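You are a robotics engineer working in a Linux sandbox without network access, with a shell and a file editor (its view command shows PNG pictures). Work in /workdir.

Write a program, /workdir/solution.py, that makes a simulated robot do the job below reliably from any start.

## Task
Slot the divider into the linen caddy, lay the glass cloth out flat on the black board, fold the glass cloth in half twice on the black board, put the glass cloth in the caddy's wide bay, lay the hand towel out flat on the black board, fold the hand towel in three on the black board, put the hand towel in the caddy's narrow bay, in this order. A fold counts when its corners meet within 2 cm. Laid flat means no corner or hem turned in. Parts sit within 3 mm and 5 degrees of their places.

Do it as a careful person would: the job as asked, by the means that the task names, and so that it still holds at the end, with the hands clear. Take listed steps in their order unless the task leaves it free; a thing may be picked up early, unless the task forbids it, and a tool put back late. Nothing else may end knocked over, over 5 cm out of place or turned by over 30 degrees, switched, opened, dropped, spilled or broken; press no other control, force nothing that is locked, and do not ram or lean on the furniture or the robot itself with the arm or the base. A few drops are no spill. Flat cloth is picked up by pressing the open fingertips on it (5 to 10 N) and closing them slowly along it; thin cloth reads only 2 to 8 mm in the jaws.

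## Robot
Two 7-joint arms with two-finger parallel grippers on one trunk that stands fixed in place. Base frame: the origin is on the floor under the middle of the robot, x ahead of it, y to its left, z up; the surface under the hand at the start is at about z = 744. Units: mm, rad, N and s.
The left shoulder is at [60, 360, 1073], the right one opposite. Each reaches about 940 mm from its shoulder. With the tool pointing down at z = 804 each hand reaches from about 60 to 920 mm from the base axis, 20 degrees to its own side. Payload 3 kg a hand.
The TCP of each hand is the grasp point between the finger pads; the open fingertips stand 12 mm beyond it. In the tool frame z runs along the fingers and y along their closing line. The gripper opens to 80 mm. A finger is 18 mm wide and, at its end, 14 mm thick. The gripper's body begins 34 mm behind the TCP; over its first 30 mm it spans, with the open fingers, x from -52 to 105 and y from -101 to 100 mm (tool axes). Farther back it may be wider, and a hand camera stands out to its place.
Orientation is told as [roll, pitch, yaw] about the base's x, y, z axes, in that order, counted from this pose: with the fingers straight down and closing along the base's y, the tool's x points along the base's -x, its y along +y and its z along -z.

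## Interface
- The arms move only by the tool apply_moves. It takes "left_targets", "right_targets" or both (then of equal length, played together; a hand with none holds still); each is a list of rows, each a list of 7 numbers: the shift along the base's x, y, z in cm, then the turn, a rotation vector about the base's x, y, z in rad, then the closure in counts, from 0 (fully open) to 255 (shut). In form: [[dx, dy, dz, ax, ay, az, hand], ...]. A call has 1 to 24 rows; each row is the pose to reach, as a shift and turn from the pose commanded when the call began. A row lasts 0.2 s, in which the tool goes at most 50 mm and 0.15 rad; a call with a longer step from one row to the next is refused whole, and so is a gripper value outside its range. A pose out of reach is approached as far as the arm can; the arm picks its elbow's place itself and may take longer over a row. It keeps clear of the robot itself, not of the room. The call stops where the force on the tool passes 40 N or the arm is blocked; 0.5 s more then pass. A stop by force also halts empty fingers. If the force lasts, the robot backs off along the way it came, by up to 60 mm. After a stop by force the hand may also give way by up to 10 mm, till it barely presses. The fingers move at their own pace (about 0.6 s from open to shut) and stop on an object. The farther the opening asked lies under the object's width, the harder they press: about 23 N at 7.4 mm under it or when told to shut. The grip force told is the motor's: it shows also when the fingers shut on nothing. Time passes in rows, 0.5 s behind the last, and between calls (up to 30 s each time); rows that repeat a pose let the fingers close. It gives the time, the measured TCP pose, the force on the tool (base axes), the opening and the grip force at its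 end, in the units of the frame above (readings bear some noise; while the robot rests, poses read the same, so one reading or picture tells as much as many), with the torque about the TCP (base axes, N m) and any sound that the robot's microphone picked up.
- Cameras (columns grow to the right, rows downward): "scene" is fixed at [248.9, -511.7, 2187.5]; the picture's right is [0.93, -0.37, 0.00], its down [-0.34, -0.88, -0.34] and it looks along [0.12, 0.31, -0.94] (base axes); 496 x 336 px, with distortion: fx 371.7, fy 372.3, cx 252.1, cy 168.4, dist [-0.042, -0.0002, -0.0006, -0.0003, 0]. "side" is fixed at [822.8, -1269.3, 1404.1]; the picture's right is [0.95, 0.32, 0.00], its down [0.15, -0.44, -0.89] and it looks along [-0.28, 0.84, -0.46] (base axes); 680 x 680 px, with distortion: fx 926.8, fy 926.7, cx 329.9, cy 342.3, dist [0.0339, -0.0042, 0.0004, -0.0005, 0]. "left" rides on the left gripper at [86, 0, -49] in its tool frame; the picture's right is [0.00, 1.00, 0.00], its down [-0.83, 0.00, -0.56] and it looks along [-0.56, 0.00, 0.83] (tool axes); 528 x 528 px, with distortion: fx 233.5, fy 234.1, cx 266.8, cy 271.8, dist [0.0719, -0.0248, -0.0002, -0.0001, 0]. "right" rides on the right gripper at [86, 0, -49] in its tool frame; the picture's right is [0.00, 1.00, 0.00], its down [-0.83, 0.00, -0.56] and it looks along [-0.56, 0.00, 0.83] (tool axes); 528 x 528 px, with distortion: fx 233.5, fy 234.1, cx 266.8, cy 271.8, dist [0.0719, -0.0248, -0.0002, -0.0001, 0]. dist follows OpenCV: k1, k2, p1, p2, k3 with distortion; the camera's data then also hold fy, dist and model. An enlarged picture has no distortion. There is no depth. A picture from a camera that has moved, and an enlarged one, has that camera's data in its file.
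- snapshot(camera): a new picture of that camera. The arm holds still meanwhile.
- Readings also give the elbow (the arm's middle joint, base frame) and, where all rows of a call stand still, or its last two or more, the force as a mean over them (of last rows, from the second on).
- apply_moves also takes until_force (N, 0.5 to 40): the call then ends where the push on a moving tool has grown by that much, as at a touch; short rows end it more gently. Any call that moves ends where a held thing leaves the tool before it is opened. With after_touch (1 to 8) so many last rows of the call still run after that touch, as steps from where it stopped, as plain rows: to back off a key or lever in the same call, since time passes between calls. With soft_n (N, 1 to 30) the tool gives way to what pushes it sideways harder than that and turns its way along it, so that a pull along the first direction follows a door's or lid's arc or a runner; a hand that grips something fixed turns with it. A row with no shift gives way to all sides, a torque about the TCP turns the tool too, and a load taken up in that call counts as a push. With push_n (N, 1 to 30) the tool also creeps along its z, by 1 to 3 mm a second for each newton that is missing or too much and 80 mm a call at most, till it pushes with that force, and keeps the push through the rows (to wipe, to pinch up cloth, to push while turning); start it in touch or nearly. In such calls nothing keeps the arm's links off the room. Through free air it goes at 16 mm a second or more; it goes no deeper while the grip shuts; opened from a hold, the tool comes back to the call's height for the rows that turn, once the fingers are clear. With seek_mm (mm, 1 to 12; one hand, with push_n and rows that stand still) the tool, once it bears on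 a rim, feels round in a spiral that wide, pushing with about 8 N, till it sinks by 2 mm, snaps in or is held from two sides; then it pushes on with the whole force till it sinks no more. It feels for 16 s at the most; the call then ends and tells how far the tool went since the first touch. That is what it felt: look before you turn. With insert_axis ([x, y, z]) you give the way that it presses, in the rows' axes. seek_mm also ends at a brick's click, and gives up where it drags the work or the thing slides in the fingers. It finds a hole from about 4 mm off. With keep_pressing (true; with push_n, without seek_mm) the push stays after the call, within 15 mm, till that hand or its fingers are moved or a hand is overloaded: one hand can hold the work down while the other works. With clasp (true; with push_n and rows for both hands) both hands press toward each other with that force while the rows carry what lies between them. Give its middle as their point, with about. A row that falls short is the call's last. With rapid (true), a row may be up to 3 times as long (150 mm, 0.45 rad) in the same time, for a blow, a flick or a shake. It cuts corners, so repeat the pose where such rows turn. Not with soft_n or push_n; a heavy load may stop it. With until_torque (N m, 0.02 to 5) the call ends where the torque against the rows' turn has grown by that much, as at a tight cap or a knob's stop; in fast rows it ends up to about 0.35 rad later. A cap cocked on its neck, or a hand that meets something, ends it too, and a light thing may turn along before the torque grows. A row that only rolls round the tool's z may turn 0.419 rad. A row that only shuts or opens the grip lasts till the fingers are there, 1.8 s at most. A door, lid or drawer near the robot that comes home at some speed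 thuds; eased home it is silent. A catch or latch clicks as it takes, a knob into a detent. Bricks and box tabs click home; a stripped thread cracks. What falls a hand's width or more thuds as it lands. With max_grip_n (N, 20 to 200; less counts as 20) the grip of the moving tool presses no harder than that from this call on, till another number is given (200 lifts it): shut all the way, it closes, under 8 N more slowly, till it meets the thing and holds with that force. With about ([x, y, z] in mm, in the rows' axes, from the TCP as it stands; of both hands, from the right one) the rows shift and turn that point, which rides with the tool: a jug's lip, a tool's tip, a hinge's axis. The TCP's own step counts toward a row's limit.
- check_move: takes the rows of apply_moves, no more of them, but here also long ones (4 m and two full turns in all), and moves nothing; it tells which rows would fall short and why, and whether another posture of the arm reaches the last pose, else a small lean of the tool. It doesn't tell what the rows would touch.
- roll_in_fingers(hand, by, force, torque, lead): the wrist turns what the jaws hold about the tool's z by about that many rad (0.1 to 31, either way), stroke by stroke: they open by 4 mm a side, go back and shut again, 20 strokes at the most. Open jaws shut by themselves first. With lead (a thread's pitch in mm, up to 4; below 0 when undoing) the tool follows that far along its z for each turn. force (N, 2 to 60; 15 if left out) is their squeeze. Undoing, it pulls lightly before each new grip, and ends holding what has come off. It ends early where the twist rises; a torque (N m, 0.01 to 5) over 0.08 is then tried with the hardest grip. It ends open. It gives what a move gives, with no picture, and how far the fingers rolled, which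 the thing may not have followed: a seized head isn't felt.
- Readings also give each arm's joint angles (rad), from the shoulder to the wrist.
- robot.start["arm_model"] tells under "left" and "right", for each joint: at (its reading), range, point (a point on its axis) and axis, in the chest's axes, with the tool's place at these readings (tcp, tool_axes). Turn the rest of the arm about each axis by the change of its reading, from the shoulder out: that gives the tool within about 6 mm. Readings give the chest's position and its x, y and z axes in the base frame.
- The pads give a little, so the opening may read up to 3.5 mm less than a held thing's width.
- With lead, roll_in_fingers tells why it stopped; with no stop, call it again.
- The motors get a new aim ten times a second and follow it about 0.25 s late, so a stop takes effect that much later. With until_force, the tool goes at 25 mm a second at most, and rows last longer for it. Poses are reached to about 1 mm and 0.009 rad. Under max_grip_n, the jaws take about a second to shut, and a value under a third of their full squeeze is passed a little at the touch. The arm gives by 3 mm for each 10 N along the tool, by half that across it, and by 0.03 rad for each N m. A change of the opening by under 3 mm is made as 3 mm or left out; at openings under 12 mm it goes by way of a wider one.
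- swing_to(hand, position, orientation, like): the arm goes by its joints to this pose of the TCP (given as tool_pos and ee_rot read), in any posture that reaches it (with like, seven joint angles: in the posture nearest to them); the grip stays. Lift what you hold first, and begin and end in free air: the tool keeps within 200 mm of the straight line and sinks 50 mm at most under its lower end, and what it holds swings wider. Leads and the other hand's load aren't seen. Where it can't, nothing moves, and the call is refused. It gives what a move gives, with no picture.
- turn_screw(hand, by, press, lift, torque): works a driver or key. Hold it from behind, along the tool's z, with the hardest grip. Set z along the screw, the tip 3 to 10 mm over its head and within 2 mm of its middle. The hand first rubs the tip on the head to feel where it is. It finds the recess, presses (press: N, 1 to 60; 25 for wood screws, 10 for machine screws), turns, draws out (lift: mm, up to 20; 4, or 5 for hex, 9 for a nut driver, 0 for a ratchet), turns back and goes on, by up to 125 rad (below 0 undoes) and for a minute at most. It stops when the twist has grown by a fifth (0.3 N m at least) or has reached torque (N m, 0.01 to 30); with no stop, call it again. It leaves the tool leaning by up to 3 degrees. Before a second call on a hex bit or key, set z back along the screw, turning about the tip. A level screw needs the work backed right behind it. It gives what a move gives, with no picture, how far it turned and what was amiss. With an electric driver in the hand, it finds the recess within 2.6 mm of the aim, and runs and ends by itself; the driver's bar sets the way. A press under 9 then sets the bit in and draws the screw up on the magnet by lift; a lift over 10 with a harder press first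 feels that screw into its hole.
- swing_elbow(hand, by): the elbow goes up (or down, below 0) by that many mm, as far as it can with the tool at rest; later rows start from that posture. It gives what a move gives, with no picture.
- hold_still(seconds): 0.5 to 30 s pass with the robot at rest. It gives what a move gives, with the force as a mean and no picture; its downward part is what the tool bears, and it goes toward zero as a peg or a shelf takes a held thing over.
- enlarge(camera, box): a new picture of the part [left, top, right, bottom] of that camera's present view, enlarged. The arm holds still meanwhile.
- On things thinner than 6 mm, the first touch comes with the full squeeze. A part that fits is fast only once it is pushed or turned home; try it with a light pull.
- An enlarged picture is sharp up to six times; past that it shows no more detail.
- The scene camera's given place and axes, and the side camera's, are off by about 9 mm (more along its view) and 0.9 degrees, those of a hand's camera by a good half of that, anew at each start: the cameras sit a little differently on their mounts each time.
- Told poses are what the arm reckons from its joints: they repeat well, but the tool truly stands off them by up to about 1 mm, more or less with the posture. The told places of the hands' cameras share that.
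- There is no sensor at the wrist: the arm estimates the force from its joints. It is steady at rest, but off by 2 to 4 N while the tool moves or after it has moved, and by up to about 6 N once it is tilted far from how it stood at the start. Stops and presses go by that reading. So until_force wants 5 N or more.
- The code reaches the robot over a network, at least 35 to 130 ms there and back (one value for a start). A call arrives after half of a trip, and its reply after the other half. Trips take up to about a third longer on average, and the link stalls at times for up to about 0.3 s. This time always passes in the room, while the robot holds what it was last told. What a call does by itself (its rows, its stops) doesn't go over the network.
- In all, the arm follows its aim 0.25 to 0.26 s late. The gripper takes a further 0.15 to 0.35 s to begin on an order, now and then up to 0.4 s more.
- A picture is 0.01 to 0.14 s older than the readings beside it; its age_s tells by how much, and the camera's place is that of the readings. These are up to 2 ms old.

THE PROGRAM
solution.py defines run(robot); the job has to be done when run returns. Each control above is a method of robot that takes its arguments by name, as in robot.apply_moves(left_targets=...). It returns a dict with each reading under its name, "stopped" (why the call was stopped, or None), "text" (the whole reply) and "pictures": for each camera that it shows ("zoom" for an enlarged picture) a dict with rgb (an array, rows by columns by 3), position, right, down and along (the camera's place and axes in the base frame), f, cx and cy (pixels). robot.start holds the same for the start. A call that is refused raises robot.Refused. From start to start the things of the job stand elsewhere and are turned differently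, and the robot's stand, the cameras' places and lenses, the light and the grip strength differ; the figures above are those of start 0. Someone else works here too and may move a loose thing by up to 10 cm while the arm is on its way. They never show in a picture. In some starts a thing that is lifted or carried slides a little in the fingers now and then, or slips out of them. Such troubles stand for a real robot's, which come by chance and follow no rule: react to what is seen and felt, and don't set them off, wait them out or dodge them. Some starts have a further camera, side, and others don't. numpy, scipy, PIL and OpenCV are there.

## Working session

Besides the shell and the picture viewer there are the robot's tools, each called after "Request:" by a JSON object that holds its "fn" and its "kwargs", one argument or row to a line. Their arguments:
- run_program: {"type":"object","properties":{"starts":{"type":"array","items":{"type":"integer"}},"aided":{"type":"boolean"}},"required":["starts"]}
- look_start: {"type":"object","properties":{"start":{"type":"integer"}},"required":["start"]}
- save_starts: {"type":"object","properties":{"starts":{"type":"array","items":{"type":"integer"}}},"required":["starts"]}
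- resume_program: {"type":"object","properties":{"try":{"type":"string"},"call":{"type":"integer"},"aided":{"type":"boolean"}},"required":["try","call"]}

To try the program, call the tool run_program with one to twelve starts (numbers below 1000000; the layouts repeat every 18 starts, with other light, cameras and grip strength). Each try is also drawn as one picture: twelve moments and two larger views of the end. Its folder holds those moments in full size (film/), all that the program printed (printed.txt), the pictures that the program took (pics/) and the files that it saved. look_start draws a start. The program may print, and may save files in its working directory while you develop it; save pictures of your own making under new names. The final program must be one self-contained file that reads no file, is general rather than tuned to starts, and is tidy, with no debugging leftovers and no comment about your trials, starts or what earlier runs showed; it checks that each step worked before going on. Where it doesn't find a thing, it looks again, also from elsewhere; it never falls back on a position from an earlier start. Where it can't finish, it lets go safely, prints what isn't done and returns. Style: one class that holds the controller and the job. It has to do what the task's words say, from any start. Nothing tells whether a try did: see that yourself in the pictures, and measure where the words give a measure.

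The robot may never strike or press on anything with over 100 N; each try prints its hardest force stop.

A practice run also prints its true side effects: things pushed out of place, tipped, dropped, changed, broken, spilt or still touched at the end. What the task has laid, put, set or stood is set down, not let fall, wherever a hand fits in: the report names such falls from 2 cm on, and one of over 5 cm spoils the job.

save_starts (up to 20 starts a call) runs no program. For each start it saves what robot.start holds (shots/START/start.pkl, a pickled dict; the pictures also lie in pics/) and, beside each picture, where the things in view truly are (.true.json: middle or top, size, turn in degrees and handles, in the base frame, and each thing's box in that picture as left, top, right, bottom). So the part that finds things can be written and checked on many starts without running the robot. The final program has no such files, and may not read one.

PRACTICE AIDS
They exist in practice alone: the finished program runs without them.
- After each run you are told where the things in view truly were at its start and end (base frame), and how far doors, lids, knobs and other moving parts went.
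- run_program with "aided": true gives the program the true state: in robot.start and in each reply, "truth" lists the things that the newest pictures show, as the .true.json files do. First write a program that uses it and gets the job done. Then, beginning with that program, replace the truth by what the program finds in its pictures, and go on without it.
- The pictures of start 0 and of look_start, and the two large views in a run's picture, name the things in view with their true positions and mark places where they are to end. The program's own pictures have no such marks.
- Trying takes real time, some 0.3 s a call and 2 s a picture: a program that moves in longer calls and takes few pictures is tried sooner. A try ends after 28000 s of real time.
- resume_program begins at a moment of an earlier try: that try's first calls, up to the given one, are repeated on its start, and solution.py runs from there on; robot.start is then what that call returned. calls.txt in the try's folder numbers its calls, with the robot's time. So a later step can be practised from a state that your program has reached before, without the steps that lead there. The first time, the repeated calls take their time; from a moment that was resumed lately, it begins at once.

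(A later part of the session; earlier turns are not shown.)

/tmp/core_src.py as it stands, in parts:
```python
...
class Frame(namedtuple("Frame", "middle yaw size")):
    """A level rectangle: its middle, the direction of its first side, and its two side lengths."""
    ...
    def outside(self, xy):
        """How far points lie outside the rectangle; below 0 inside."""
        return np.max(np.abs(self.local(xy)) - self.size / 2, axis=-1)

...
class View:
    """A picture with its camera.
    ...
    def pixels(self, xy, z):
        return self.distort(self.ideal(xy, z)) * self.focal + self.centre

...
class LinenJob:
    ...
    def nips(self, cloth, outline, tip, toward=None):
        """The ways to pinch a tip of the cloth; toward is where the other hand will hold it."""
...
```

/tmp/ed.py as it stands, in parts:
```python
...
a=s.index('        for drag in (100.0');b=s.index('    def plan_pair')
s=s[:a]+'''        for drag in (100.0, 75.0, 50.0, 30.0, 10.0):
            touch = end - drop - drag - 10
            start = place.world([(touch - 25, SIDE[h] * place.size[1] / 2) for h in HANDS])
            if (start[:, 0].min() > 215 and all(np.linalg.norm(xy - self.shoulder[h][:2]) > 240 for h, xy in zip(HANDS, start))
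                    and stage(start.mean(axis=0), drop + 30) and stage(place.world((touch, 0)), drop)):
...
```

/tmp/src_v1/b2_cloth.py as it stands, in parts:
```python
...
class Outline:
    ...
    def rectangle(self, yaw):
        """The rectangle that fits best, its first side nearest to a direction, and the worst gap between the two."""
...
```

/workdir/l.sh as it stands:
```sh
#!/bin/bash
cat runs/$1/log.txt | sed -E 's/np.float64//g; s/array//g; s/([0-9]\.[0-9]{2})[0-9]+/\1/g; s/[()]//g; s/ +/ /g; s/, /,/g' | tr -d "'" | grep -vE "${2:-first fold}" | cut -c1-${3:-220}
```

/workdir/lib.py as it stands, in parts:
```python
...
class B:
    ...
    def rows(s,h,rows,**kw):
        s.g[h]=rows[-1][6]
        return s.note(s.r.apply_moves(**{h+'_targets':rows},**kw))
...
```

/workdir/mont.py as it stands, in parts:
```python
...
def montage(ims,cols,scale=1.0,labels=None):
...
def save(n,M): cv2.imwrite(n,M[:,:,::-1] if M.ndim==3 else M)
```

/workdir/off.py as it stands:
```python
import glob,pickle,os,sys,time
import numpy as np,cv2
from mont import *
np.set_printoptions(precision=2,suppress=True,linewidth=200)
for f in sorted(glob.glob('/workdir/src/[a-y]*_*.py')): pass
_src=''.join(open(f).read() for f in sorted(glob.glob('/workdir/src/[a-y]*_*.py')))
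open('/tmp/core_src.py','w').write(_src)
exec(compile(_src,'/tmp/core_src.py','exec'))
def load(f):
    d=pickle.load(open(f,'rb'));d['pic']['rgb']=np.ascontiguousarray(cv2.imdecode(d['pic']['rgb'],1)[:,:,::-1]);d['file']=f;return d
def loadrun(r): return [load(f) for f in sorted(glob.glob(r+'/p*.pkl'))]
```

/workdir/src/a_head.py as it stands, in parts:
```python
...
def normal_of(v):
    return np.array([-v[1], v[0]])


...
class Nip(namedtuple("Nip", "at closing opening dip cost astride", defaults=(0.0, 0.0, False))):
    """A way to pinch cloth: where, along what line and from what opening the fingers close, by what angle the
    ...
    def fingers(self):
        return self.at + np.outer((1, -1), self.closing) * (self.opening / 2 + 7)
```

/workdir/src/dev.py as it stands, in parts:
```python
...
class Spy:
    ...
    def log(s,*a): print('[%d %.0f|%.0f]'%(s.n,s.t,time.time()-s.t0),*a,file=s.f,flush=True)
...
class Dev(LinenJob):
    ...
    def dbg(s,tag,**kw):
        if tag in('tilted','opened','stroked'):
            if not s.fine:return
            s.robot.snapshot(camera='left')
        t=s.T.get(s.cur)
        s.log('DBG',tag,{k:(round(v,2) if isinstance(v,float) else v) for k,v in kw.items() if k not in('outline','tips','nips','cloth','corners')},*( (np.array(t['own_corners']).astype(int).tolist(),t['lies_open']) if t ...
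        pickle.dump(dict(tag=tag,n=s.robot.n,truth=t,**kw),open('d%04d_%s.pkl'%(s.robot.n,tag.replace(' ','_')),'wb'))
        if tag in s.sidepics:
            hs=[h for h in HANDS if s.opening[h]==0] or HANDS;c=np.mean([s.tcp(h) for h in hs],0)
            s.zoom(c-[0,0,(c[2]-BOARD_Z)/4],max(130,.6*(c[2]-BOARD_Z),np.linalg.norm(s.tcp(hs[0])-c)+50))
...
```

```bash
cd /workdir && cat > sm.py <<'E'
import sys,glob,re
for d in sorted(glob.glob('runs/'+sys.argv[1])):
    out=[]
    for l in open(d+'/log.txt'):
        l=re.sub(r'np\.float64|np\.|array|[()\']','',l)
        m=re.match(r'\[(\d+) (\d+)\|(\d+)\] (.*)',l)
        if not m: continue
        n,t,r,s=m.groups()
        if s.startswith('DBG look'): out.append('\n  @%s %s'%(n,s.split()[-1]))
        elif s.startswith('flat?'): flat=re.findall(r'-?\d+\.?\d*(?:e-?\d+)?',s)
        elif s.startswith('pinched'):
            out.append('P['+' '.join('%s%s z%.0f w%.1f'%(a[0].upper(),'e' if b.startswith('T') else 'a',float(c),float(w)) for a,b,c,w in re.findall(r'(left|right), (\w+), (-?[\d.e-]+), ([\d.]+)',s))+']')
        elif s.startswith('lifted') and ' 0.0' in s.replace('[',' '): out.append('MISS')
        elif s.startswith('laid'): out.append('laid%s'%re.search(r'size=\[\s*[\d.]+\s*,\s*(\d+)',s).group(1))
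        elif s.startswith('STOPPED'): out.append('!force' if 'limit' in s else '!slip' if 'left the' in s else '!blocked' if 'blocked' in s else '')
        elif s.startswith('first fold'): out.append('FOLD1' if 'None' not in s else 'nofold')
        elif s.startswith('second fold'): out.append('F2?')
        elif s.startswith('slid'): out.append('slid')
        elif s.startswith('DBG measured'): out.append('\n  @%s M %s'%(n,s[s.index('} ')+2:].replace(' ','')))
        elif s.startswith(('TROUBLE','EXC','SPLAY','PRESS','DBG stowed')): out.append(s[:150])
        elif s.startswith('END'): out.append('END %s|%s'%(t,r))
        if s.startswith('DBG look') and float(flat[7])>.9: out.append('(%s)'%','.join('%.0f'%float(x) for x in flat[:7]+flat[8:]))
    print(d,*out)
E
python3 sm.py '081_start[45]*'
```

```text
runs/081_start40 
  @48 0.2 P[Re z2 w1.2] 
  @59 0.5 P[Le z1 w0.0 Ra z4 w2.2] MISS 
  @70 0.5 P[Le z-2 w0.0 Ra z2 w11.5] MISS 
  @81 0.51 P[La z2 w2.4 Ra z2 w2.6] SPLAY 13 SPLAY 1 SPLAY 0 laid477 
  @101 0.57 !force P[La z1 w2.4 Re z4 w0.0] MISS 
  @115 0.56 P[La z6 w2.9 Re z2 w8.4] laid309 
  @133 0.73 SPLAY 9 P[Le z2 w1.9 Re z3 w1.9] SPLAY 4 SPLAY 1 laid427 
  @152 0.92 (-4,-21,7,-10,-5,5,13,16) P[Le z4 w1.9 Re z3 w2.4] laid427 
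  @167 0.84 P[La z2 w7.4 Re z3 w2.4] laid427 TROUBLE the glass cloth would not lie flat 
  @188 0.89 (3,7,-81,-32,-38,4,42,49) P[La z2 w3.1 Re z4 w2.4] laid309 
  @203 0.93 (-20,-2,-26,5,-3,11,7,-15) P[Le z3 w1.9 Ra z2 w3.4] laid309 
  @218 0.8 P[Le z6 w4.3 Ra z0 w3.8] laid309 
  @233 0.77 P[Le z2 w2.4 Ra z3 w3.1] laid309 
  @248 0.82 P[Le z2 w2.2 Ra z0 w4.1] laid309 
  @263 0.78 !force P[Le z3 w2.4 Ra z0 w3.4] laid309 
  @280 0.82 !force P[Le z3 w2.2 Ra z1 w23.8] MISS 
  @291 0.85 P[Le z2 w2.6 Re z1 w2.4] laid309 
  @306 0.92 (-43,2,-22,5,-13,10,17,-20) P[Le z2 w1.9 Ra z2 w3.1] laid309 TROUBLE the glass cloth would not lie flat END 587|1904
runs/081_start41 !slip !slip !slip 
  @93 0.15 P[La z6 w2.9] 
  @105 0.37 P[Le z1 w0.0 Ra z5 w5.8] MISS 
  @115 0.37 P[Le z2 w0.0 Ra z4 w6.7] MISS 
  @125 0.37 P[La z3 w0.0 Ra z4 w5.4] MISS 
  @135 0.38 P[La z2 w1.6 Ra z4 w6.7] laid477 
  @150 0.4 !force P[La z4 w7.4 Ra z2 w2.9] laid427 
  @165 0.43 P[Le z5 w2.2 Re z4 w0.0] MISS 
  @176 0.43 P[Le z1 w0.0] MISS 
  @185 0.43 P[Le z1 w0.0] MISS TROUBLE the glass cloth would not lie flat 
  @196 0.43 P[La z2 w5.1 Re z4 w1.6] laid427 
  @210 0.4 P[La z3 w3.2 Re z3 w2.2] laid427 
  @226 0.4 P[Le z1 w0.0] MISS 
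  @236 0.4 P[Le z3 w3.2] 
  @247 0.34 P[La z2 w5.8 Ra z3 w2.2] laid477 
  @261 0.48 P[La z6 w2.9 Ra z3 w2.6] laid309 
  @274 0.65 P[La z10 w1.3 Re z2 w1.6] laid427 
  @294 0.97 (7,-7,3,-14,24,3,19,24) P[Le z1 w6.1 Re z5 w1.9] laid309 
  @310 0.97 (-19,-1,-0,9,-27,3,20,-39) P[Le z1 w1.3 Re z3 w2.2] laid309 TROUBLE the glass cloth would not lie flat END 598|1878
runs/081_start42 
  @48 0.15 P[Ra z4 w3.6] 
  @62 0.45 P[Le z3 w0.8 Ra z2 w2.2] laid477 
  @78 0.65 P[Le z5 w1.8] 
  @89 0.51 P[La z1 w3.4 Re z2 w1.6] laid477 
  @102 0.58 P[Le z3 w0.0 Ra z2 w1.9] MISS 
  @113 0.58 !force P[La z1 w3.1 Re z4 w1.9] laid309 
  @131 0.81 P[Le z2 w1.8 Re z2 w1.8] laid427 
  @144 0.99 (8,6,-2,2,-2,10,6,108) P[La z6 w2.1 Re z3 w1.8] laid309 
  @162 0.88 (-41,-18,-41,8,8,8,10,-35) P[Le z7 w1.6 Ra z2 w8.7] laid309 TROUBLE the glass cloth would not lie flat 
  @182 0.92 (-20,3,-29,5,10,6,5,-0) P[Le z2 w1.6 Re z3 w0.0] MISS 
  @194 0.92 (-22,3,-25,3,-0,5,5,-5) P[La z2 w2.2 Re z2 w1.8] laid309 
  @209 0.96 (4,1,-54,3,-40,2,33,-33) P[Le z2 w1.8 Re z2 w1.6] laid309 
  @226 0.99 (10,0,8,6,0,3,4,-17) FOLD1 P[Le z2 w1.6 Re z2 w1.6] 
  @247 M [[762,168,746],[760,-140,749],[758,-137,750],[757,168,748]]0.52 F2? slid 
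  @255 M [[547,206,746],[777,-3,749],[774,-2,751],[544,202,748]]0.51 F2? P[Le z5 w1.8 Re z3 w2.4] 
  @282 M [[523,9,745],[762,12,748],[762,15,748],[745,2,761]]0.27 TROUBLE the glass cloth isnt folded true END 478|1562
runs/081_start44 !slip !slip 
  @70 0.13 P[Ra z8 w3.3] 
  @83 0.28 P[Le z2 w0.7 Ra z0 w5.2] laid477 
  @96 0.45 P[La z4 w3.0 Re z3 w1.9] laid309 
  @112 0.58 P[Re z2 w1.9] 
  @123 0.6 P[Le z2 w1.9 Re z2 w1.9] laid477 
  @137 0.55 P[Le z3 w2.2 Re z2 w1.9] laid427 
  @152 0.97 (2,-10,-18,3,-8,3,12,27) P[Le z3 w1.9 Re z6 w1.9] laid427 
  @165 0.88 P[La z2 w2.6 Re z3 w1.9] laid427 
  @178 0.91 (4,-4,-41,10,-28,8,16,42) P[Le z3 w1.9 Ra z2 w2.6] laid427 TROUBLE the glass cloth would not lie flat 
  @198 0.89 (-32,-18,-25,7,-3,6,11,14) P[Le z2 w1.9 Re z3 w1.9] laid427 
  @211 1.0 (6,2,4,6,-3,7,5,38) !force P[Le z4 w2.2 Ra z2 w2.2] laid427 
  @226 0.89 (-32,3,-33,11,-10,7,19,23) P[La z2 w3.0 Re z3 w1.9] laid427 
  @240 0.89 (-22,-8,-48,6,-8,2,14,44) P[Le z2 w2.2 Re z2 w2.6] laid427 
  @253 0.99 (2,-3,-3,10,-3,9,5,33) P[La z2 w2.2 Re z3 w1.9] laid427 
  @267 0.89 (-26,-4,-32,8,-2,8,6,50) !force P[Le z2 w2.2 Ra z2 w2.2] laid427 
  @281 0.89 (-32,-1,-25,6,1,7,7,25) P[La z2 w2.2 Re z3 w1.9] laid427 
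  @295 0.9 (-4,-7,-35,7,-15,6,17,45) P[Le z2 w1.9 Ra z2 w2.6] laid427 
  @309 0.9 (-28,0,-34,7,4,6,18,25) P[La z2 w2.2 Re z4 w2.2] laid427 TROUBLE the glass cloth would not lie flat END 626|1846
runs/081_start46 !slip   
  @96 0.13 P[Le z6 w2.6] 
  @107 0.43 P[La z3 w3.8 Re z2 w0.0] MISS 
  @118 0.44 P[La z3 w2.9 Re z2 w0.0] MISS 
  @128 0.43 P[La z3 w5.5 Ra z2 w2.3] laid477 
  @153 0.56 P[La z9 w2.0 Re z4 w0.0] MISS 
  @168 0.56 P[La z7 w7.2 Re z2 w0.0] MISS 
  @183 0.55 P[Le z2 w0.0] MISS 
  @196 0.55 P[Re z2 w0.0] MISS 
  @209 0.56 P[Ra z1 w2.0] TROUBLE the glass cloth would not lie flat 
  @225 0.48 P[La z9 w4.1 Re z4 w0.0] MISS 
  @236 0.48 P[La z3 w2.9] 
  @247 0.46 P[La z7 w3.8 Re z2 w2.0] laid477 
  @272 0.51 P[Le z4 w0.0 Ra z4 w2.6] MISS 
  @287 0.52 P[La z3 w4.6 Re z3 w0.0] MISS 
  @302 0.51 P[Re z2 w2.3] 
  @313 0.44 P[Le z4 w0.0 Ra z1 w11.3] MISS 
  @324 0.45 P[Le z3 w0.0 Ra z1 w3.5] MISS 
  @335 0.44 P[La z3 w1.7 Ra z3 w4.3] laid477 TROUBLE the glass cloth would not lie flat END 581|1626
runs/081_start47 !slip !force !force !force !force !force !force !force !force !force !force !force !force !force END 180|305
runs/081_start50 
  @45 0.14 P[Re z0 w2.0] 
  @56 0.59 !force P[La z-0 w2.0 Re z3 w1.7] laid427 
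  @70 0.95 (8,-24,-19,11,-12,7,11,17) P[La z1 w2.3 Re z3 w7.9] laid427 
  @83 0.89 (-12,-3,-33,6,-11,2,14,45) P[Le z1 w2.0 Re z2 w2.0] laid427 
  @96 0.99 (5,-0,0,8,5,3,5,23) P[Le z3 w10.6 Re z4 w2.6] laid427 
  @110 0.97 (-5,2,1,2,3,8,6,21) P[Le z2 w2.0 Re z2 w2.0] laid427 
  @124 0.99 (1,-1,1,6,-9,4,5,25) P[Le z3 w2.0 Re z5 w2.6] laid427 
  @137 0.99 (6,6,-27,4,-15,3,26,28) P[La z2 w3.0 Re z2 w2.0] laid427 
  @152 0.98 (8,-5,-9,10,13,8,10,53) P[Le z3 w2.3 Re z3 w1.7] laid427 TROUBLE the glass cloth would not lie flat 
  @171 0.99 (10,-1,-9,11,11,8,11,29) P[La z2 w2.3 Re z3 w1.7] SPLAY 8 SPLAY 0 laid427 
  @187 0.89 (-15,-0,-35,4,-10,4,10,47) P[La z-0 w2.0 Re z2 w2.0] laid427 
  @200 0.95 (7,-5,-25,10,22,5,16,49) !force P[La z3 w2.6 Re z2 w1.7] laid427 
  @214 0.99 (7,-1,-1,9,-5,5,6,61) P[Le z-0 w0.0 Ra z-1 w2.0] MISS 
  @224 0.96 (8,7,-6,-9,-2,9,10,68) PRESS FELL SHORT 34.0 time_s: 424.8 
  @231 0.96 (7,8,-6,-10,-2,9,10,69) PRESS FELL SHORT 46.0 time_s: 440.5 
  @238 0.96 (7,6,-6,-10,-3,9,10,69) !force P[La z1 w3.3 Ra z3 w0.0] MISS 
  @249 0.92 (8,8,-26,-26,-0,8,21,65) P[La z1 w2.3 Re z2 w1.7] laid427 
  @262 0.96 (9,7,-11,7,1,14,10,58) P[Le z1 w1.7 Re z2 w1.7] laid427 TROUBLE the glass cloth would not lie flat END 526|1583
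runs/081_start51 
  @47 0.14 P[Re z2 w2.0] 
  @58 0.46 !force P[La z7 w2.0 Ra z1 w2.3] laid477 
  @75 0.6 P[Le z5 w2.3 Ra z2 w3.0] laid309 
  @91 0.68 P[La z6 w3.2 Ra z1 w0.0] MISS 
  @102 0.67 P[Re z2 w2.0] 
  @113 0.43 P[La z3 w0.0 Ra z4 w2.0] MISS 
  @124 0.43 P[Le z2 w1.8 Ra z2 w9.6] laid477 
  @138 0.44 P[Re z2 w2.0] 
  @149 0.48 P[Le z4 w0.9 Re z2 w0.0] MISS TROUBLE the glass cloth would not lie flat 
  @165 0.48 P[Re z2 w2.0] 
  @176 0.48 P[La z2 w0.0 Ra z2 w2.9] MISS 
  @186 0.46 P[La z-1 w0.0 Ra z2 w6.1] MISS 
  @196 0.45 P[La z3 w2.3 Ra z2 w3.2] laid477 
  @211 0.51 P[La z1 w2.0 Re z4 w4.5] laid309 
  @227 0.97 (6,-3,6,3,15,8,11,50) P[Le z3 w2.2 Ra z2 w2.3] laid309 
  @242 0.92 (-30,1,-21,12,4,5,6,-32) P[Le z2 w1.7 Re z2 w8.5] laid309 
  @259 0.98 (8,1,7,8,-6,5,9,-14) FOLD1 P[Le z3 w2.1 Re z2 w1.8] 
  @281 M [[717,-341,750],[728,-30,745],[722,-29,751],[713,-335,751]]0.5 F2? slid 
  @291 M [[742,-88,749],[436,-29,745],[434,-36,751],[736,-91,750]]0.51 F2? P[Le z4 w2.3 Re z3 w0.0] MISS 
  @303 M [[726,-71,749],[417,-26,745],[436,-38,748],[720,-74,750]]0.51 F2? P[Le z4 w0.0 Re z3 w1.6] MISS 
  @317 M [[735,-80,745],[427,-34,745],[446,-45,748],[736,-92,746]]0.51 F2? P[Le z4 w2.9 Re z4 w1.4] 
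  @342 M [[744,-69,746],[707,-54,765],[717,-73,762],[743,-81,746]]0.27 P[Re z3 w9.4] DBG stowed {over: 3.51, size: [204.1, 161.5], was: [209. , 159.4], area: 0.68} [[519, -665, 747], [649, -785, 763], [633, -799, 755], [601, -816, 747] TROUBLE the glass cloth doesnt lie folded in its bay END 616|1992
runs/081_start52 
  @47 0.14 P[Ra z2 w4.8] 
  @59 0.3 P[La z11 w2.8 Ra z1 w3.6] laid309 
  @75 0.39 P[Re z3 w2.4] 
  @87 0.42 P[La z3 w0.0 Ra z2 w4.4] MISS 
  @98 0.42 P[Le z2 w1.6 Ra z1 w7.2] laid477 
  @112 0.41 P[Re z2 w2.0] 
  @123 0.4 !force P[Le z3 w0.0 Ra z0 w3.6] MISS 
  @134 0.43 P[Le z2 w2.4 Ra z2 w4.8] laid477 
  @149 0.56 P[Ra z1 w3.6] TROUBLE the glass cloth would not lie flat 
  @165 0.33 P[Re z2 w2.0] 
  @176 0.35 P[Le z3 w2.4 Ra z0 w2.4] laid427 
  @192 0.66 P[Le z2 w2.0 Re z1 w0.0] MISS 
  @202 0.68 P[Le z2 w2.0 Ra z4 w2.4] laid427 
  @217 0.97 (6,-3,3,-2,14,3,14,19) P[La z2 w5.2 Re z4 w2.0] laid427 
  @232 0.97 (4,-0,-0,12,0,6,7,65) P[Le z2 w8.4 Re z2 w0.0] MISS 
  @243 0.96 (3,9,-3,-0,-11,5,4,65) P[Le z2 w1.6 Ra z-2 w2.4] laid309 
  @260 0.87 (-56,-12,8,2,17,5,18,8) P[La z3 w2.8 Re z4 w2.4] laid309 
  @275 0.85 P[Le z6 w3.6 Re z3 w0.0] MISS TROUBLE the glass cloth would not lie flat END 537|1777
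```

```bash
cd /workdir && sed -n '/def fold_options/,$p' src_b63/g_fold.py | head -90; grep -n "RIDGE\|Cloth(" src_b63/a_head.py; for r in runs/04[7-9]* runs/05* runs/06[0-4]*; do echo $r $(./l.sh $(basename $r) zzz 400 | grep -E "measured|pinched" | sed -E 's/\[[0-9]+ [0-9]+\|[0-9]+\] //; s/DBG measured \{layers: ([0-9]).*strays: ([0-9.]+)\}/M\1 s\2/; s/pinched \[(left|right),(True|False),[-0-9.]+,([0-9.]+),[-0-9.]+,[-0-9.]+(,right,(True|False),[-0-9.]+,([0-9.]+).*)?/P \3 \6/' | tail -2); done
```

```text
52:RIDGE = 60.0                            # so much of a folded cloth's end is pinched up to carry it
59:GLASS_CLOTH = Cloth("glass cloth", 427.0, 309.0, 2.0, 26.0, 4)
60:HAND_TOWEL = Cloth("hand towel", 354.0, 244.0, 3.7, 27.0, 3)
runs/047_start27 P 3.8 4.5
runs/048_start27 M2 s22.91 [[457,-480,745],[420,-170,748],[435,-148,747],[453,-463,752]] 0.51 P 2.4 5.9
runs/049_start27 P 8.0 4.2 M4 s33.72 [[449,-359,745],[481,-375,751],[493,-389,750],[473,-369,745]] 0.28
runs/050_start19 M3 s11.23 [[743,98,747],[757,-142,747],[651,-149,763],[649,95,768]] 0.35 P 12.5 ]
runs/051_start27 P 3.1 10.5 M4 s73.53 [[483,-301,745],[394,-283,752],[469,-380,745],[478,-374,745]] 0.32
runs/052_start27 P 4.2 ] M4 s6.35 [[478,-272,745],[454,-252,751],[445,-250,757],[475,-286,745]] 0.24
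runs/053_start27 P 4.2 ] M4 s3.56 [[447,-384,749],[448,-376,745],[443,-369,745],[448,-387,758]] 0.26
runs/054_start27 P 7.0 ] M4 s17.97 [[486,-275,745],[463,-242,752],[464,-247,768],[499,-283,745]] 0.22
runs/055_start27 P 7.0 ] M4 s10.64 [[487,-272,745],[468,-230,751],[463,-237,754],[476,-267,745]] 0.25
runs/056_start27 P 8.4 ] M4 s21.18 [[512,-306,745],[467,-220,752],[475,-220,756],[512,-308,746]] 0.23
runs/057_start27
runs/058_start27
runs/059_start27
runs/060_start27
runs/061_start27
runs/062_start27
runs/063_start27
runs/064_start27
```

```bash
cd /workdir && ls src_b63 exp; grep -n "def \|\"\"\"" src_b63/g*_*.py | cut -c1-220; for r in runs/05[7-9]* runs/06[0-4]*; do echo $r; ./l.sh $(basename $r) zzz 200 | tail -3 | head -2; done
```

```text
exp:
ctx.py
ctx19.txt
ctx27.txt
e10.py
e11.py
e12.py
e13.py
e14.py
e15.py
e16.py
e17.py
e18.py
e19.py
e20.py
e21.py
e22.py
e23.py
e24.py
e25.py
e26.py
e27.py
e28.py
e3.py
e4.py
e5.py
e6.py
e7.py
e8.py
e9.py

src_b63:
a_head.py
b1_view.py
b2_cloth.py
c_motion.py
d_look.py
d_z_divider.py
dev.py
e_pinch.py
f_spread.py
g_fold.py
h_stow.py
i_job.py
z_run.py
4:    def measure(self, cloth, frame, layers):
5:        """The outline and the corners of a folded cloth that should have the size of a footprint and lie about there."""
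14:    def approach(self, cloth, outline, plan, wary):
15:        """Take the hands over their nips; if wary, False where the cloth no longer lies within its outline."""
22:    def shove(self, cloth, frame, layers, middle, plan_next):
23:        """Slide a folded cloth to a place on the board, turned as best suits the next step; returns its footprint."""
36:    def plan_fold(self, cloth, corners, layers):
37:        """How to fold a cloth across the side between its first two corners, into so many layers; or None.
41:        """
56:    def fold(self, cloth, outline, plan, wary):
57:        """Pinch up the line of a fold and lay the cloth down folded; False if it hasn't been taken up."""
63:    def fold_again(self, cloth, sheet):
64:        """Make the second fold of a cloth that lies about a footprint, its crease ahead.
67:        """
runs/057_start27
KeyError: middle

runs/058_start27
[17 328|107] REL laid r-130/ 9 r-134/ 29 r-119/ 45 r-120/ -7 w [3.8,38.6,3.8,42.3]
[21 333|133] REL free r-152/ 9 r-155/ 27 r-142/ 41 r-144/ -7 w [19.9,0.0,19.6,0.0]
runs/059_start27
[13 326|74] REL lift r+137/ 42 r-132/ 38 r-129/ 44 r+134/ 41 w [0.0,32.4,2.4,42.1]
[14 326|76] laid Framemiddle=[ 529.6,-272.7],yaw=0.04,size=[157.5,203.4] [0.0,0.00,2.4,0.00]
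runs/060_start27
AttributeError: NoneType object has no attribute cost

runs/061_start27
AttributeError: NoneType object has no attribute cost

runs/062_start27
[17 324|107] REL laid r-108/ 31 r-101/ 25 r-125/ 21 r-126/ 30 w [3.8,13.9,4.2,12.3]
[21 329|130] REL free r-132/ 32 r-126/ 27 r-148/ 23 r-150/ 32 w [19.9,0.0,20.3,0.0]
runs/063_start27
[15 315|107] REL laid r-115/ 23 r-114/ 14 r-138/ 14 r-129/ 20 w [3.8,14.7,7.3,36.3]
[19 320|127] REL free r-139/ 24 r-134/ 16 r-159/ 17 r-152/ 21 w [22.8,0.0,23.1,0.0]
runs/064_start27
[8 304|22] REL 0.04 32 14 w 1.8 1.8 40.3 z 749.7 [[0,-15,9],[-27,-15,-35]]
[18 315|54] REL 0.04 32 14 w 3.1 3.1 41.8 z 746.3 [[-1,-20,3],[0,-14,5]]
```

```bash
cd /workdir && cat me.py pk.py mont.py; python3 me.py 6 300 '081_start44' look
```

```text
from off import *
# me.py cols size runglob [tag]: the picture before each dbg tag, with true corners
ims=[];lab=[];S=int(sys.argv[2]);tags=(sys.argv[4] if len(sys.argv)>4 else 'measured').split(',')
if os.path.exists("view/a.png"): os.remove("view/a.png")
for run in sorted(glob.glob('runs/'+sys.argv[3])):
    last=None
    for f in sorted(sum((glob.glob(run+'/d*_%s.pkl'%t) for t in tags),[])):
        d=pickle.load(open(f,'rb'))
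        if len(sys.argv)>5 and not eval(sys.argv[5],dict(d,name=d['truth']['name'],last=last,np=np)): last=d;continue
        last=d
        p=load([g for g in sorted(glob.glob(run+'/p*.pkl')) if int(g[-8:-4])<=d['n']][-1]);v=View(p['pic'],p['extra']['mount'].get(p['cam']))
        im=p['pic']['rgb'];k=S/max(im.shape);im=cv2.resize(im,None,fx=k,fy=k,interpolation=cv2.INTER_AREA)
        for c in np.array(d['truth']['own_corners']): cv2.circle(im,tuple((v.pixels(c[:2],c[2])*k).round().astype(int).tolist()),2,(0,255,0),-1)
        ims.append(im);lab.append('%s:%d'%(run.split('start')[-1],d['n']))
save('view/a.png',montage(ims,int(sys.argv[1]),1,lab));print(len(ims))
from off import *
import os
if os.path.exists("view/a.png"): os.remove("view/a.png")
# pk.py cols size run:n,n,n run:n ...
ims=[];lab=[];S=int(sys.argv[2])
for a in sys.argv[3:]:
    r,ns=a.split(':')
    for n in ns.split(','):
        fs=[f for f in sorted(glob.glob(glob.glob('runs/'+r+('' if 'start' in r else '_*'))[0]+'/p*.pkl')) if int(f[-8:-4])<=int(n)]
        im=load(fs[-1])['pic']['rgb'];im=(255*(im/255.)**.75).astype(np.uint8)
        ims.append(cv2.resize(im,None,fx=S/max(im.shape),fy=S/max(im.shape),interpolation=cv2.INTER_AREA));lab.append(r.replace('_start','/')+':'+n)
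save('view/a.png',montage(ims,int(sys.argv[1]),1,lab))
import cv2,numpy as np
def montage(ims,cols,scale=1.0,labels=None):
    h=max(i.shape[0] for i in ims);w=max(i.shape[1] for i in ims)
    rows=(len(ims)+cols-1)//cols
    M=np.zeros((rows*h,cols*w,3),np.uint8)
    for k,i in enumerate(ims):
        if i.ndim==2:i=np.dstack([i]*3)
        i=np.ascontiguousarray(i).copy()
        if labels is not None: cv2.putText(i,str(labels[k]),(5,22),0,0.7,(255,255,0),2)
        M[k//cols*h:k//cols*h+i.shape[0],k%cols*w:k%cols*w+i.shape[1]]=i
    if scale!=1:M=cv2.resize(M,None,fx=scale,fy=scale,interpolation=cv2.INTER_AREA if scale<1 else cv2.INTER_CUBIC)
    return M
def save(n,M): cv2.imwrite(n,M[:,:,::-1] if M.ndim==3 else M)
18
```

View /workdir/view/a.png

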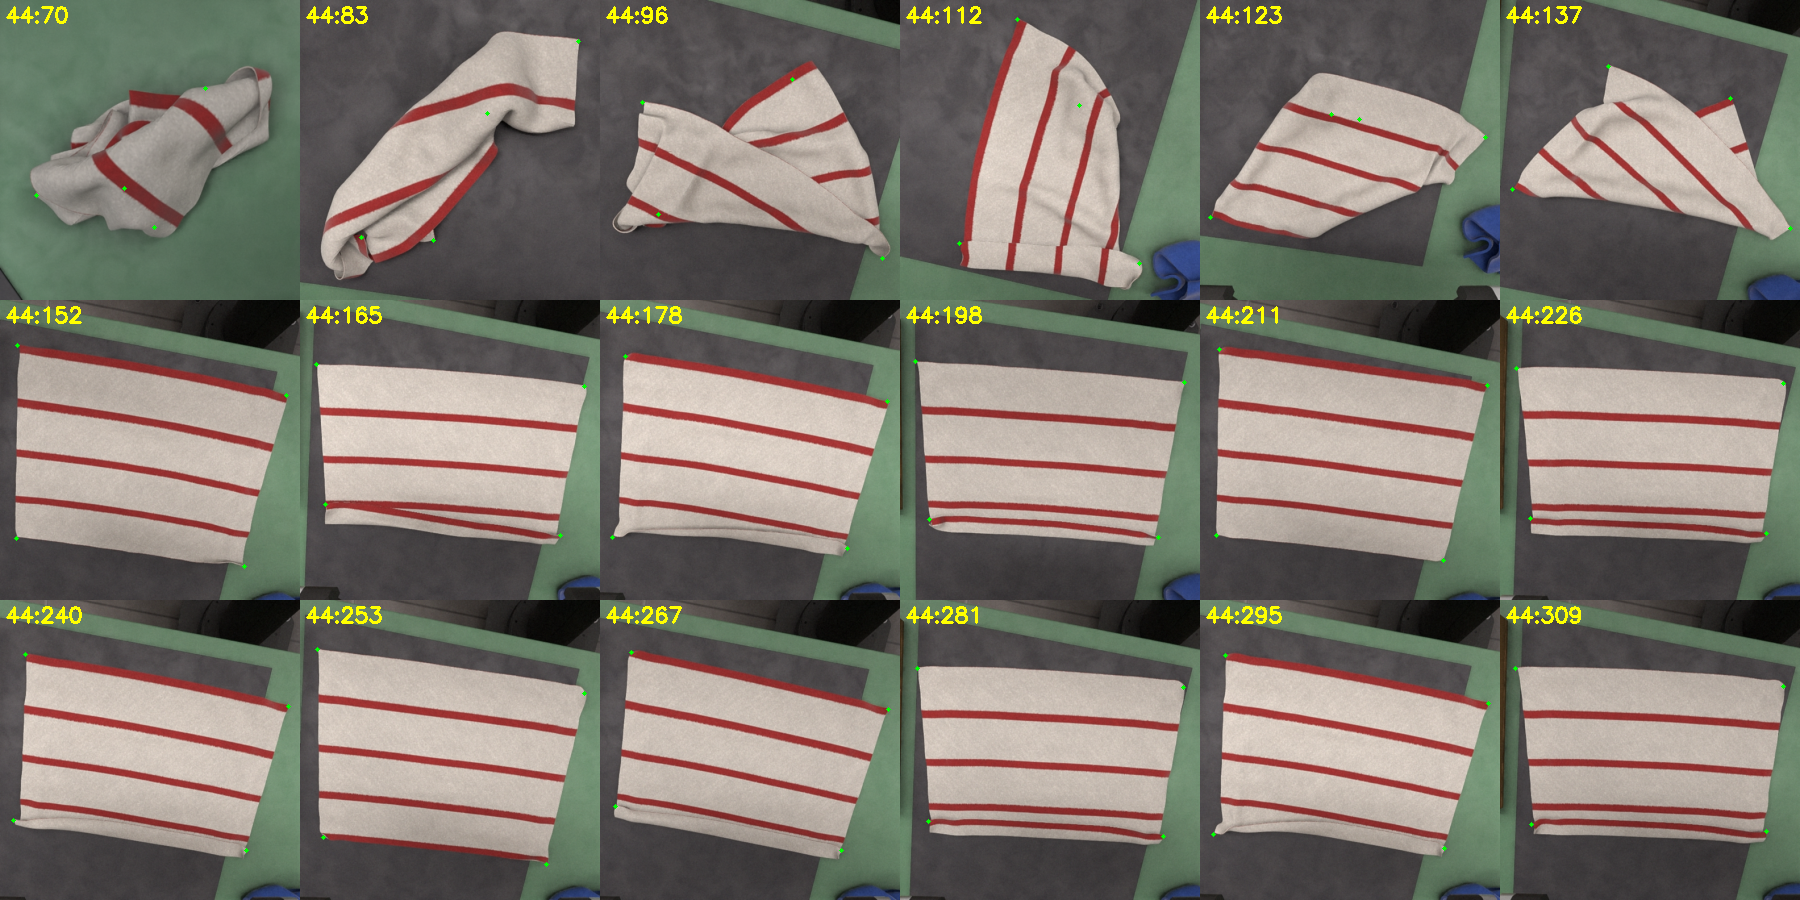

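```bash
cd /workdir && python3 pk.py 4 470 081_start37:157,214,230,286 081_start39:100,245,262 081_start36:250 081_start42:282 081_start51:317,342,359
```

```text
(no output)
```

View /workdir/view/a.png

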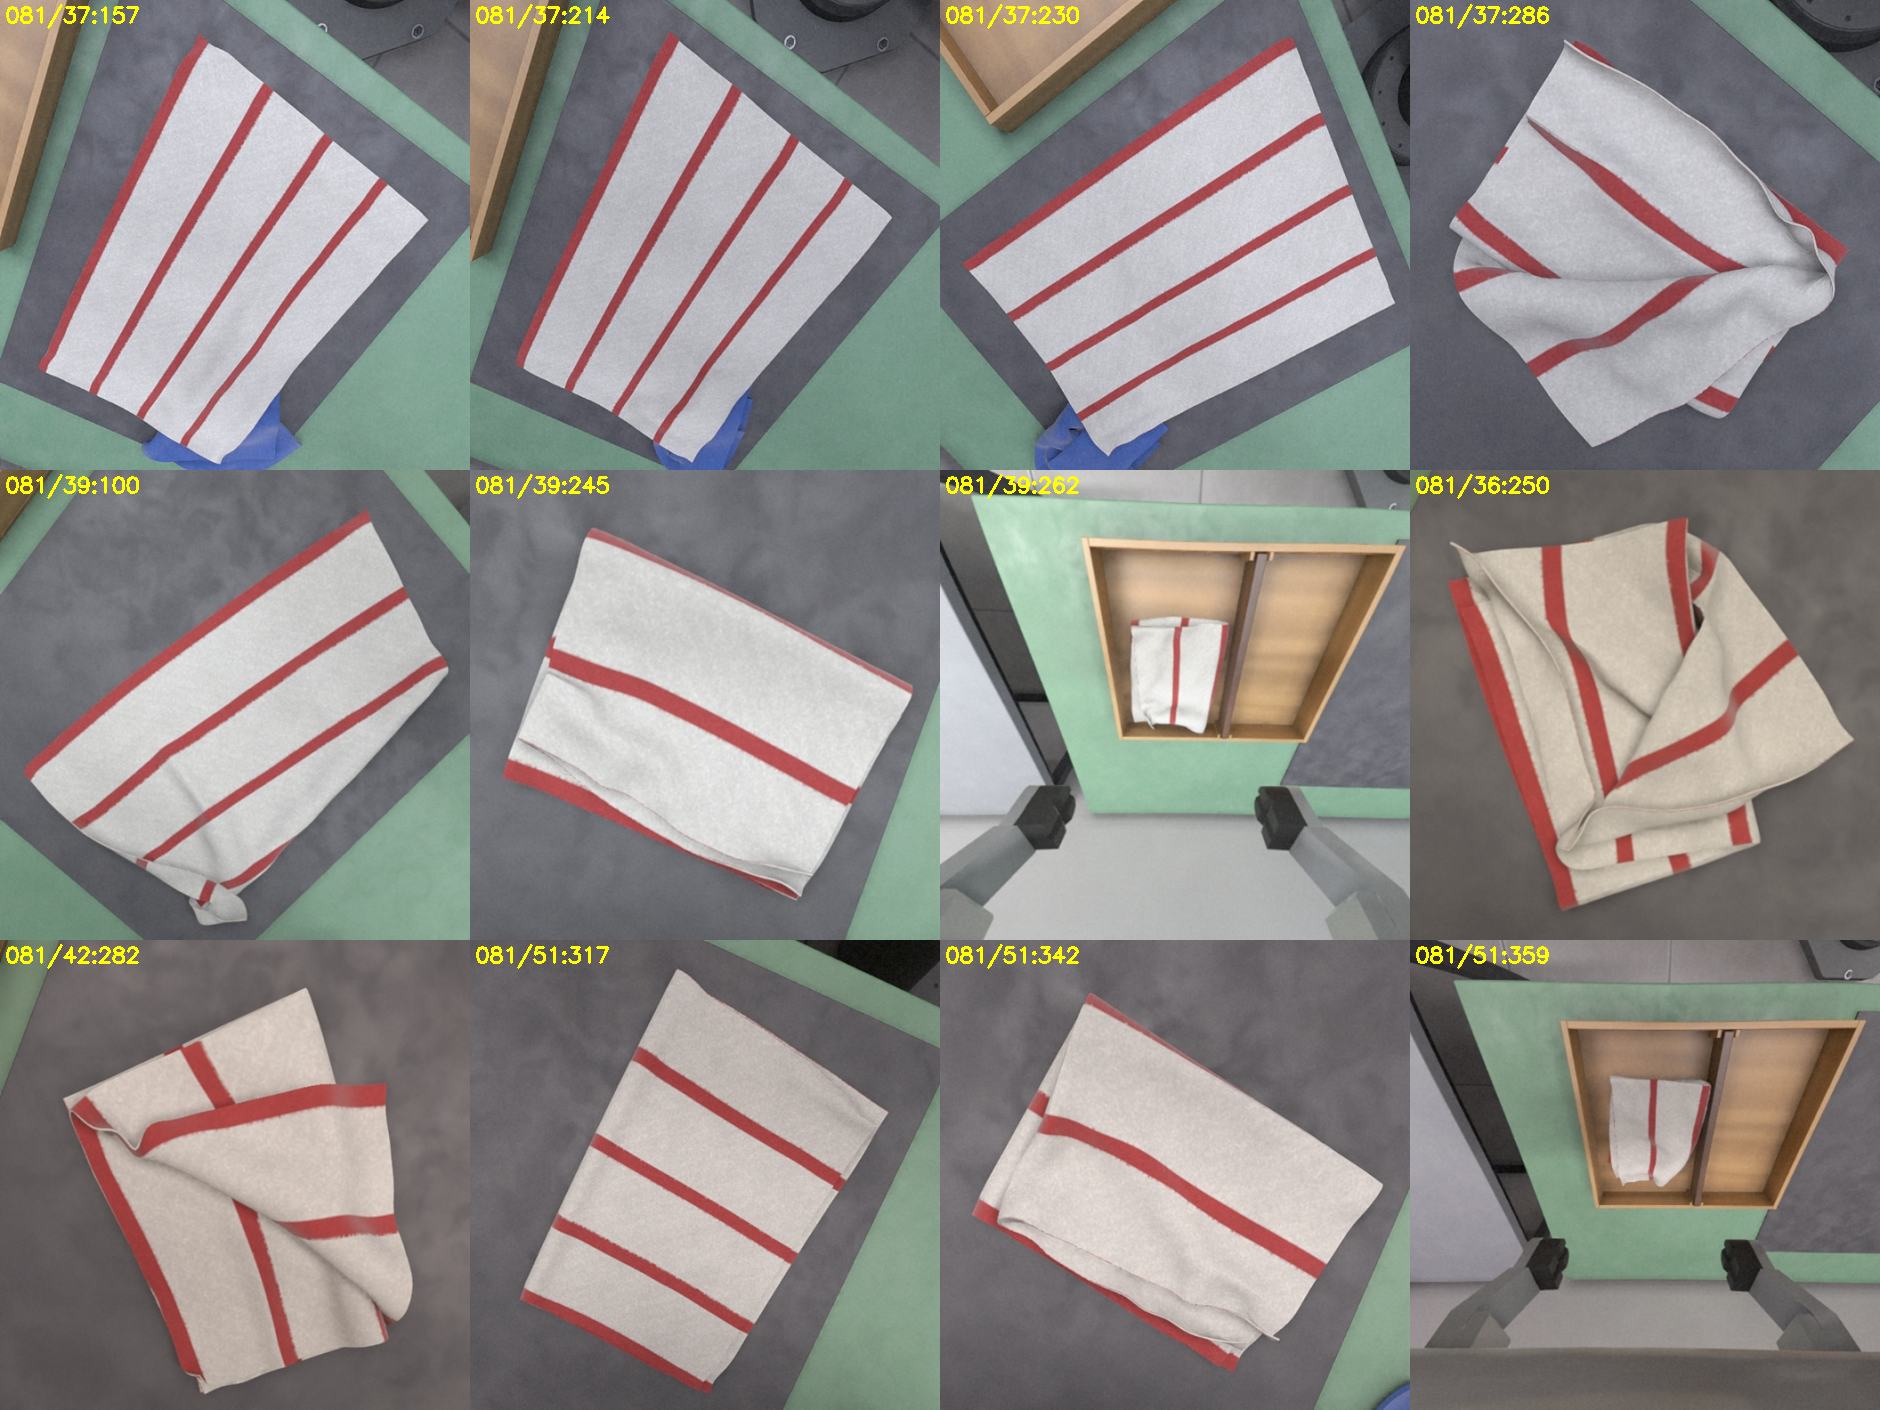

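```bash
cd /workdir && cat > nips.py <<'E'
from off import *
import re
# nips.py runglob filter cols size : crops round each spreading nip
ims=[];lab=[];S=int(sys.argv[4]);rows=[]
for run in sorted(glob.glob('runs/'+sys.argv[1])):
    P={}
    for l in open(run+'/log.txt'):
        l=re.sub(r'np\.float64|np\.|array|[()\']','',l)
        if '] pinched' in l: P[int(l[1:].split()[0])]={a:(float(c),float(w),float(f)) for a,b,c,w,g,f in re.findall(r'(left|right), (\w+), (-?[\d.e-]+), ([\d.]+), ([\d.-]+), ([\d.-]+)',l)}
    for f in sorted(glob.glob(run+'/d*_pair.pkl')):
        d=pickle.load(open(f,'rb'));n=d['n'];k=[m for m in P if n<m<=n+7]
        if not k: continue
        pf=[g for g in sorted(glob.glob(run+'/p*.pkl')) if int(g[-8:-4])<=n-(3 if 'shown' in d else 0)][-1];p=None
        for h,t in d['nips'].items():
            nip=Nip(*t);z,w,force=P[k[0]][h]
            if p is None: p=load(pf);v=View(p['pic'],p['extra']['mount'].get(p['cam']));B=Frame(*p['extra']['board'])
            on=''.join('B' if o<0 else 'T' for o in B.outside(nip.fingers()));kind='a' if nip.astride else 'e' if nip.dip>0 else 'r';share=d['truth']['lies_open'];name=d['truth']['name']
            C=np.array(d['truth']['own_corners']);dist=np.linalg.norm(C[:,:2]-nip.at,axis=1).min()
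            rows.append((kind,on,share>.75,w<.4))
            if not eval(sys.argv[2]): continue
            g=np.linspace(-70,70,S);grid=nip.at+g[::-1,None,None]*nip.closing-g[None,:,None]*normal_of(nip.closing)
            px=v.pixels(grid.reshape(-1,2),745.).reshape(S,S,2).astype(np.float32);im=cv2.remap(p['pic']['rgb'],px[...,0],px[...,1],cv2.INTER_LINEAR)
            to=lambda a,b:(int((70-b)/140*S),int((70-a)/140*S))
            for sg in(1,-1): cv2.rectangle(im,to(sg*nip.opening/2,-9),to(sg*(nip.opening/2+14),9),(0,255,255),1)
            for c in C: cv2.circle(im,to((c[:2]-nip.at)@nip.closing,(c[:2]-nip.at)@normal_of(nip.closing)),3,(0,255,0),-1)
            ims.append(im);lab.append('%s:%d %s%.0f'%(run.split('start')[-1],n,kind,z))
save('view/a.png',montage(ims,int(sys.argv[3]),1,lab));print(len(ims))
from collections import Counter
c=Counter(r[:3] for r in rows);m=Counter(r[:3] for r in rows if r[3])
for k in sorted(c): print(k,m[k],'/',c[k])
E
python3 nips.py '081*' 'w<.4' 9 200
```

```text
42
('a', 'BB', False) 1 / 28
('a', 'BB', True) 0 / 2
('a', 'BT', False) 0 / 5
('a', 'BT', True) 0 / 3
('a', 'TB', False) 0 / 1
('a', 'TT', False) 0 / 14
('e', 'BB', False) 22 / 72
('e', 'BB', True) 5 / 70
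('e', 'BT', False) 3 / 4
('e', 'BT', True) 1 / 15
('e', 'TB', False) 0 / 2
('e', 'TT', False) 4 / 19
('e', 'TT', True) 0 / 17
('r', 'BB', False) 1 / 21
('r', 'BB', True) 1 / 25
('r', 'BT', False) 0 / 1
('r', 'TB', False) 0 / 2
('r', 'TB', True) 0 / 2
('r', 'TT', False) 4 / 12
('r', 'TT', True) 0 / 6
```

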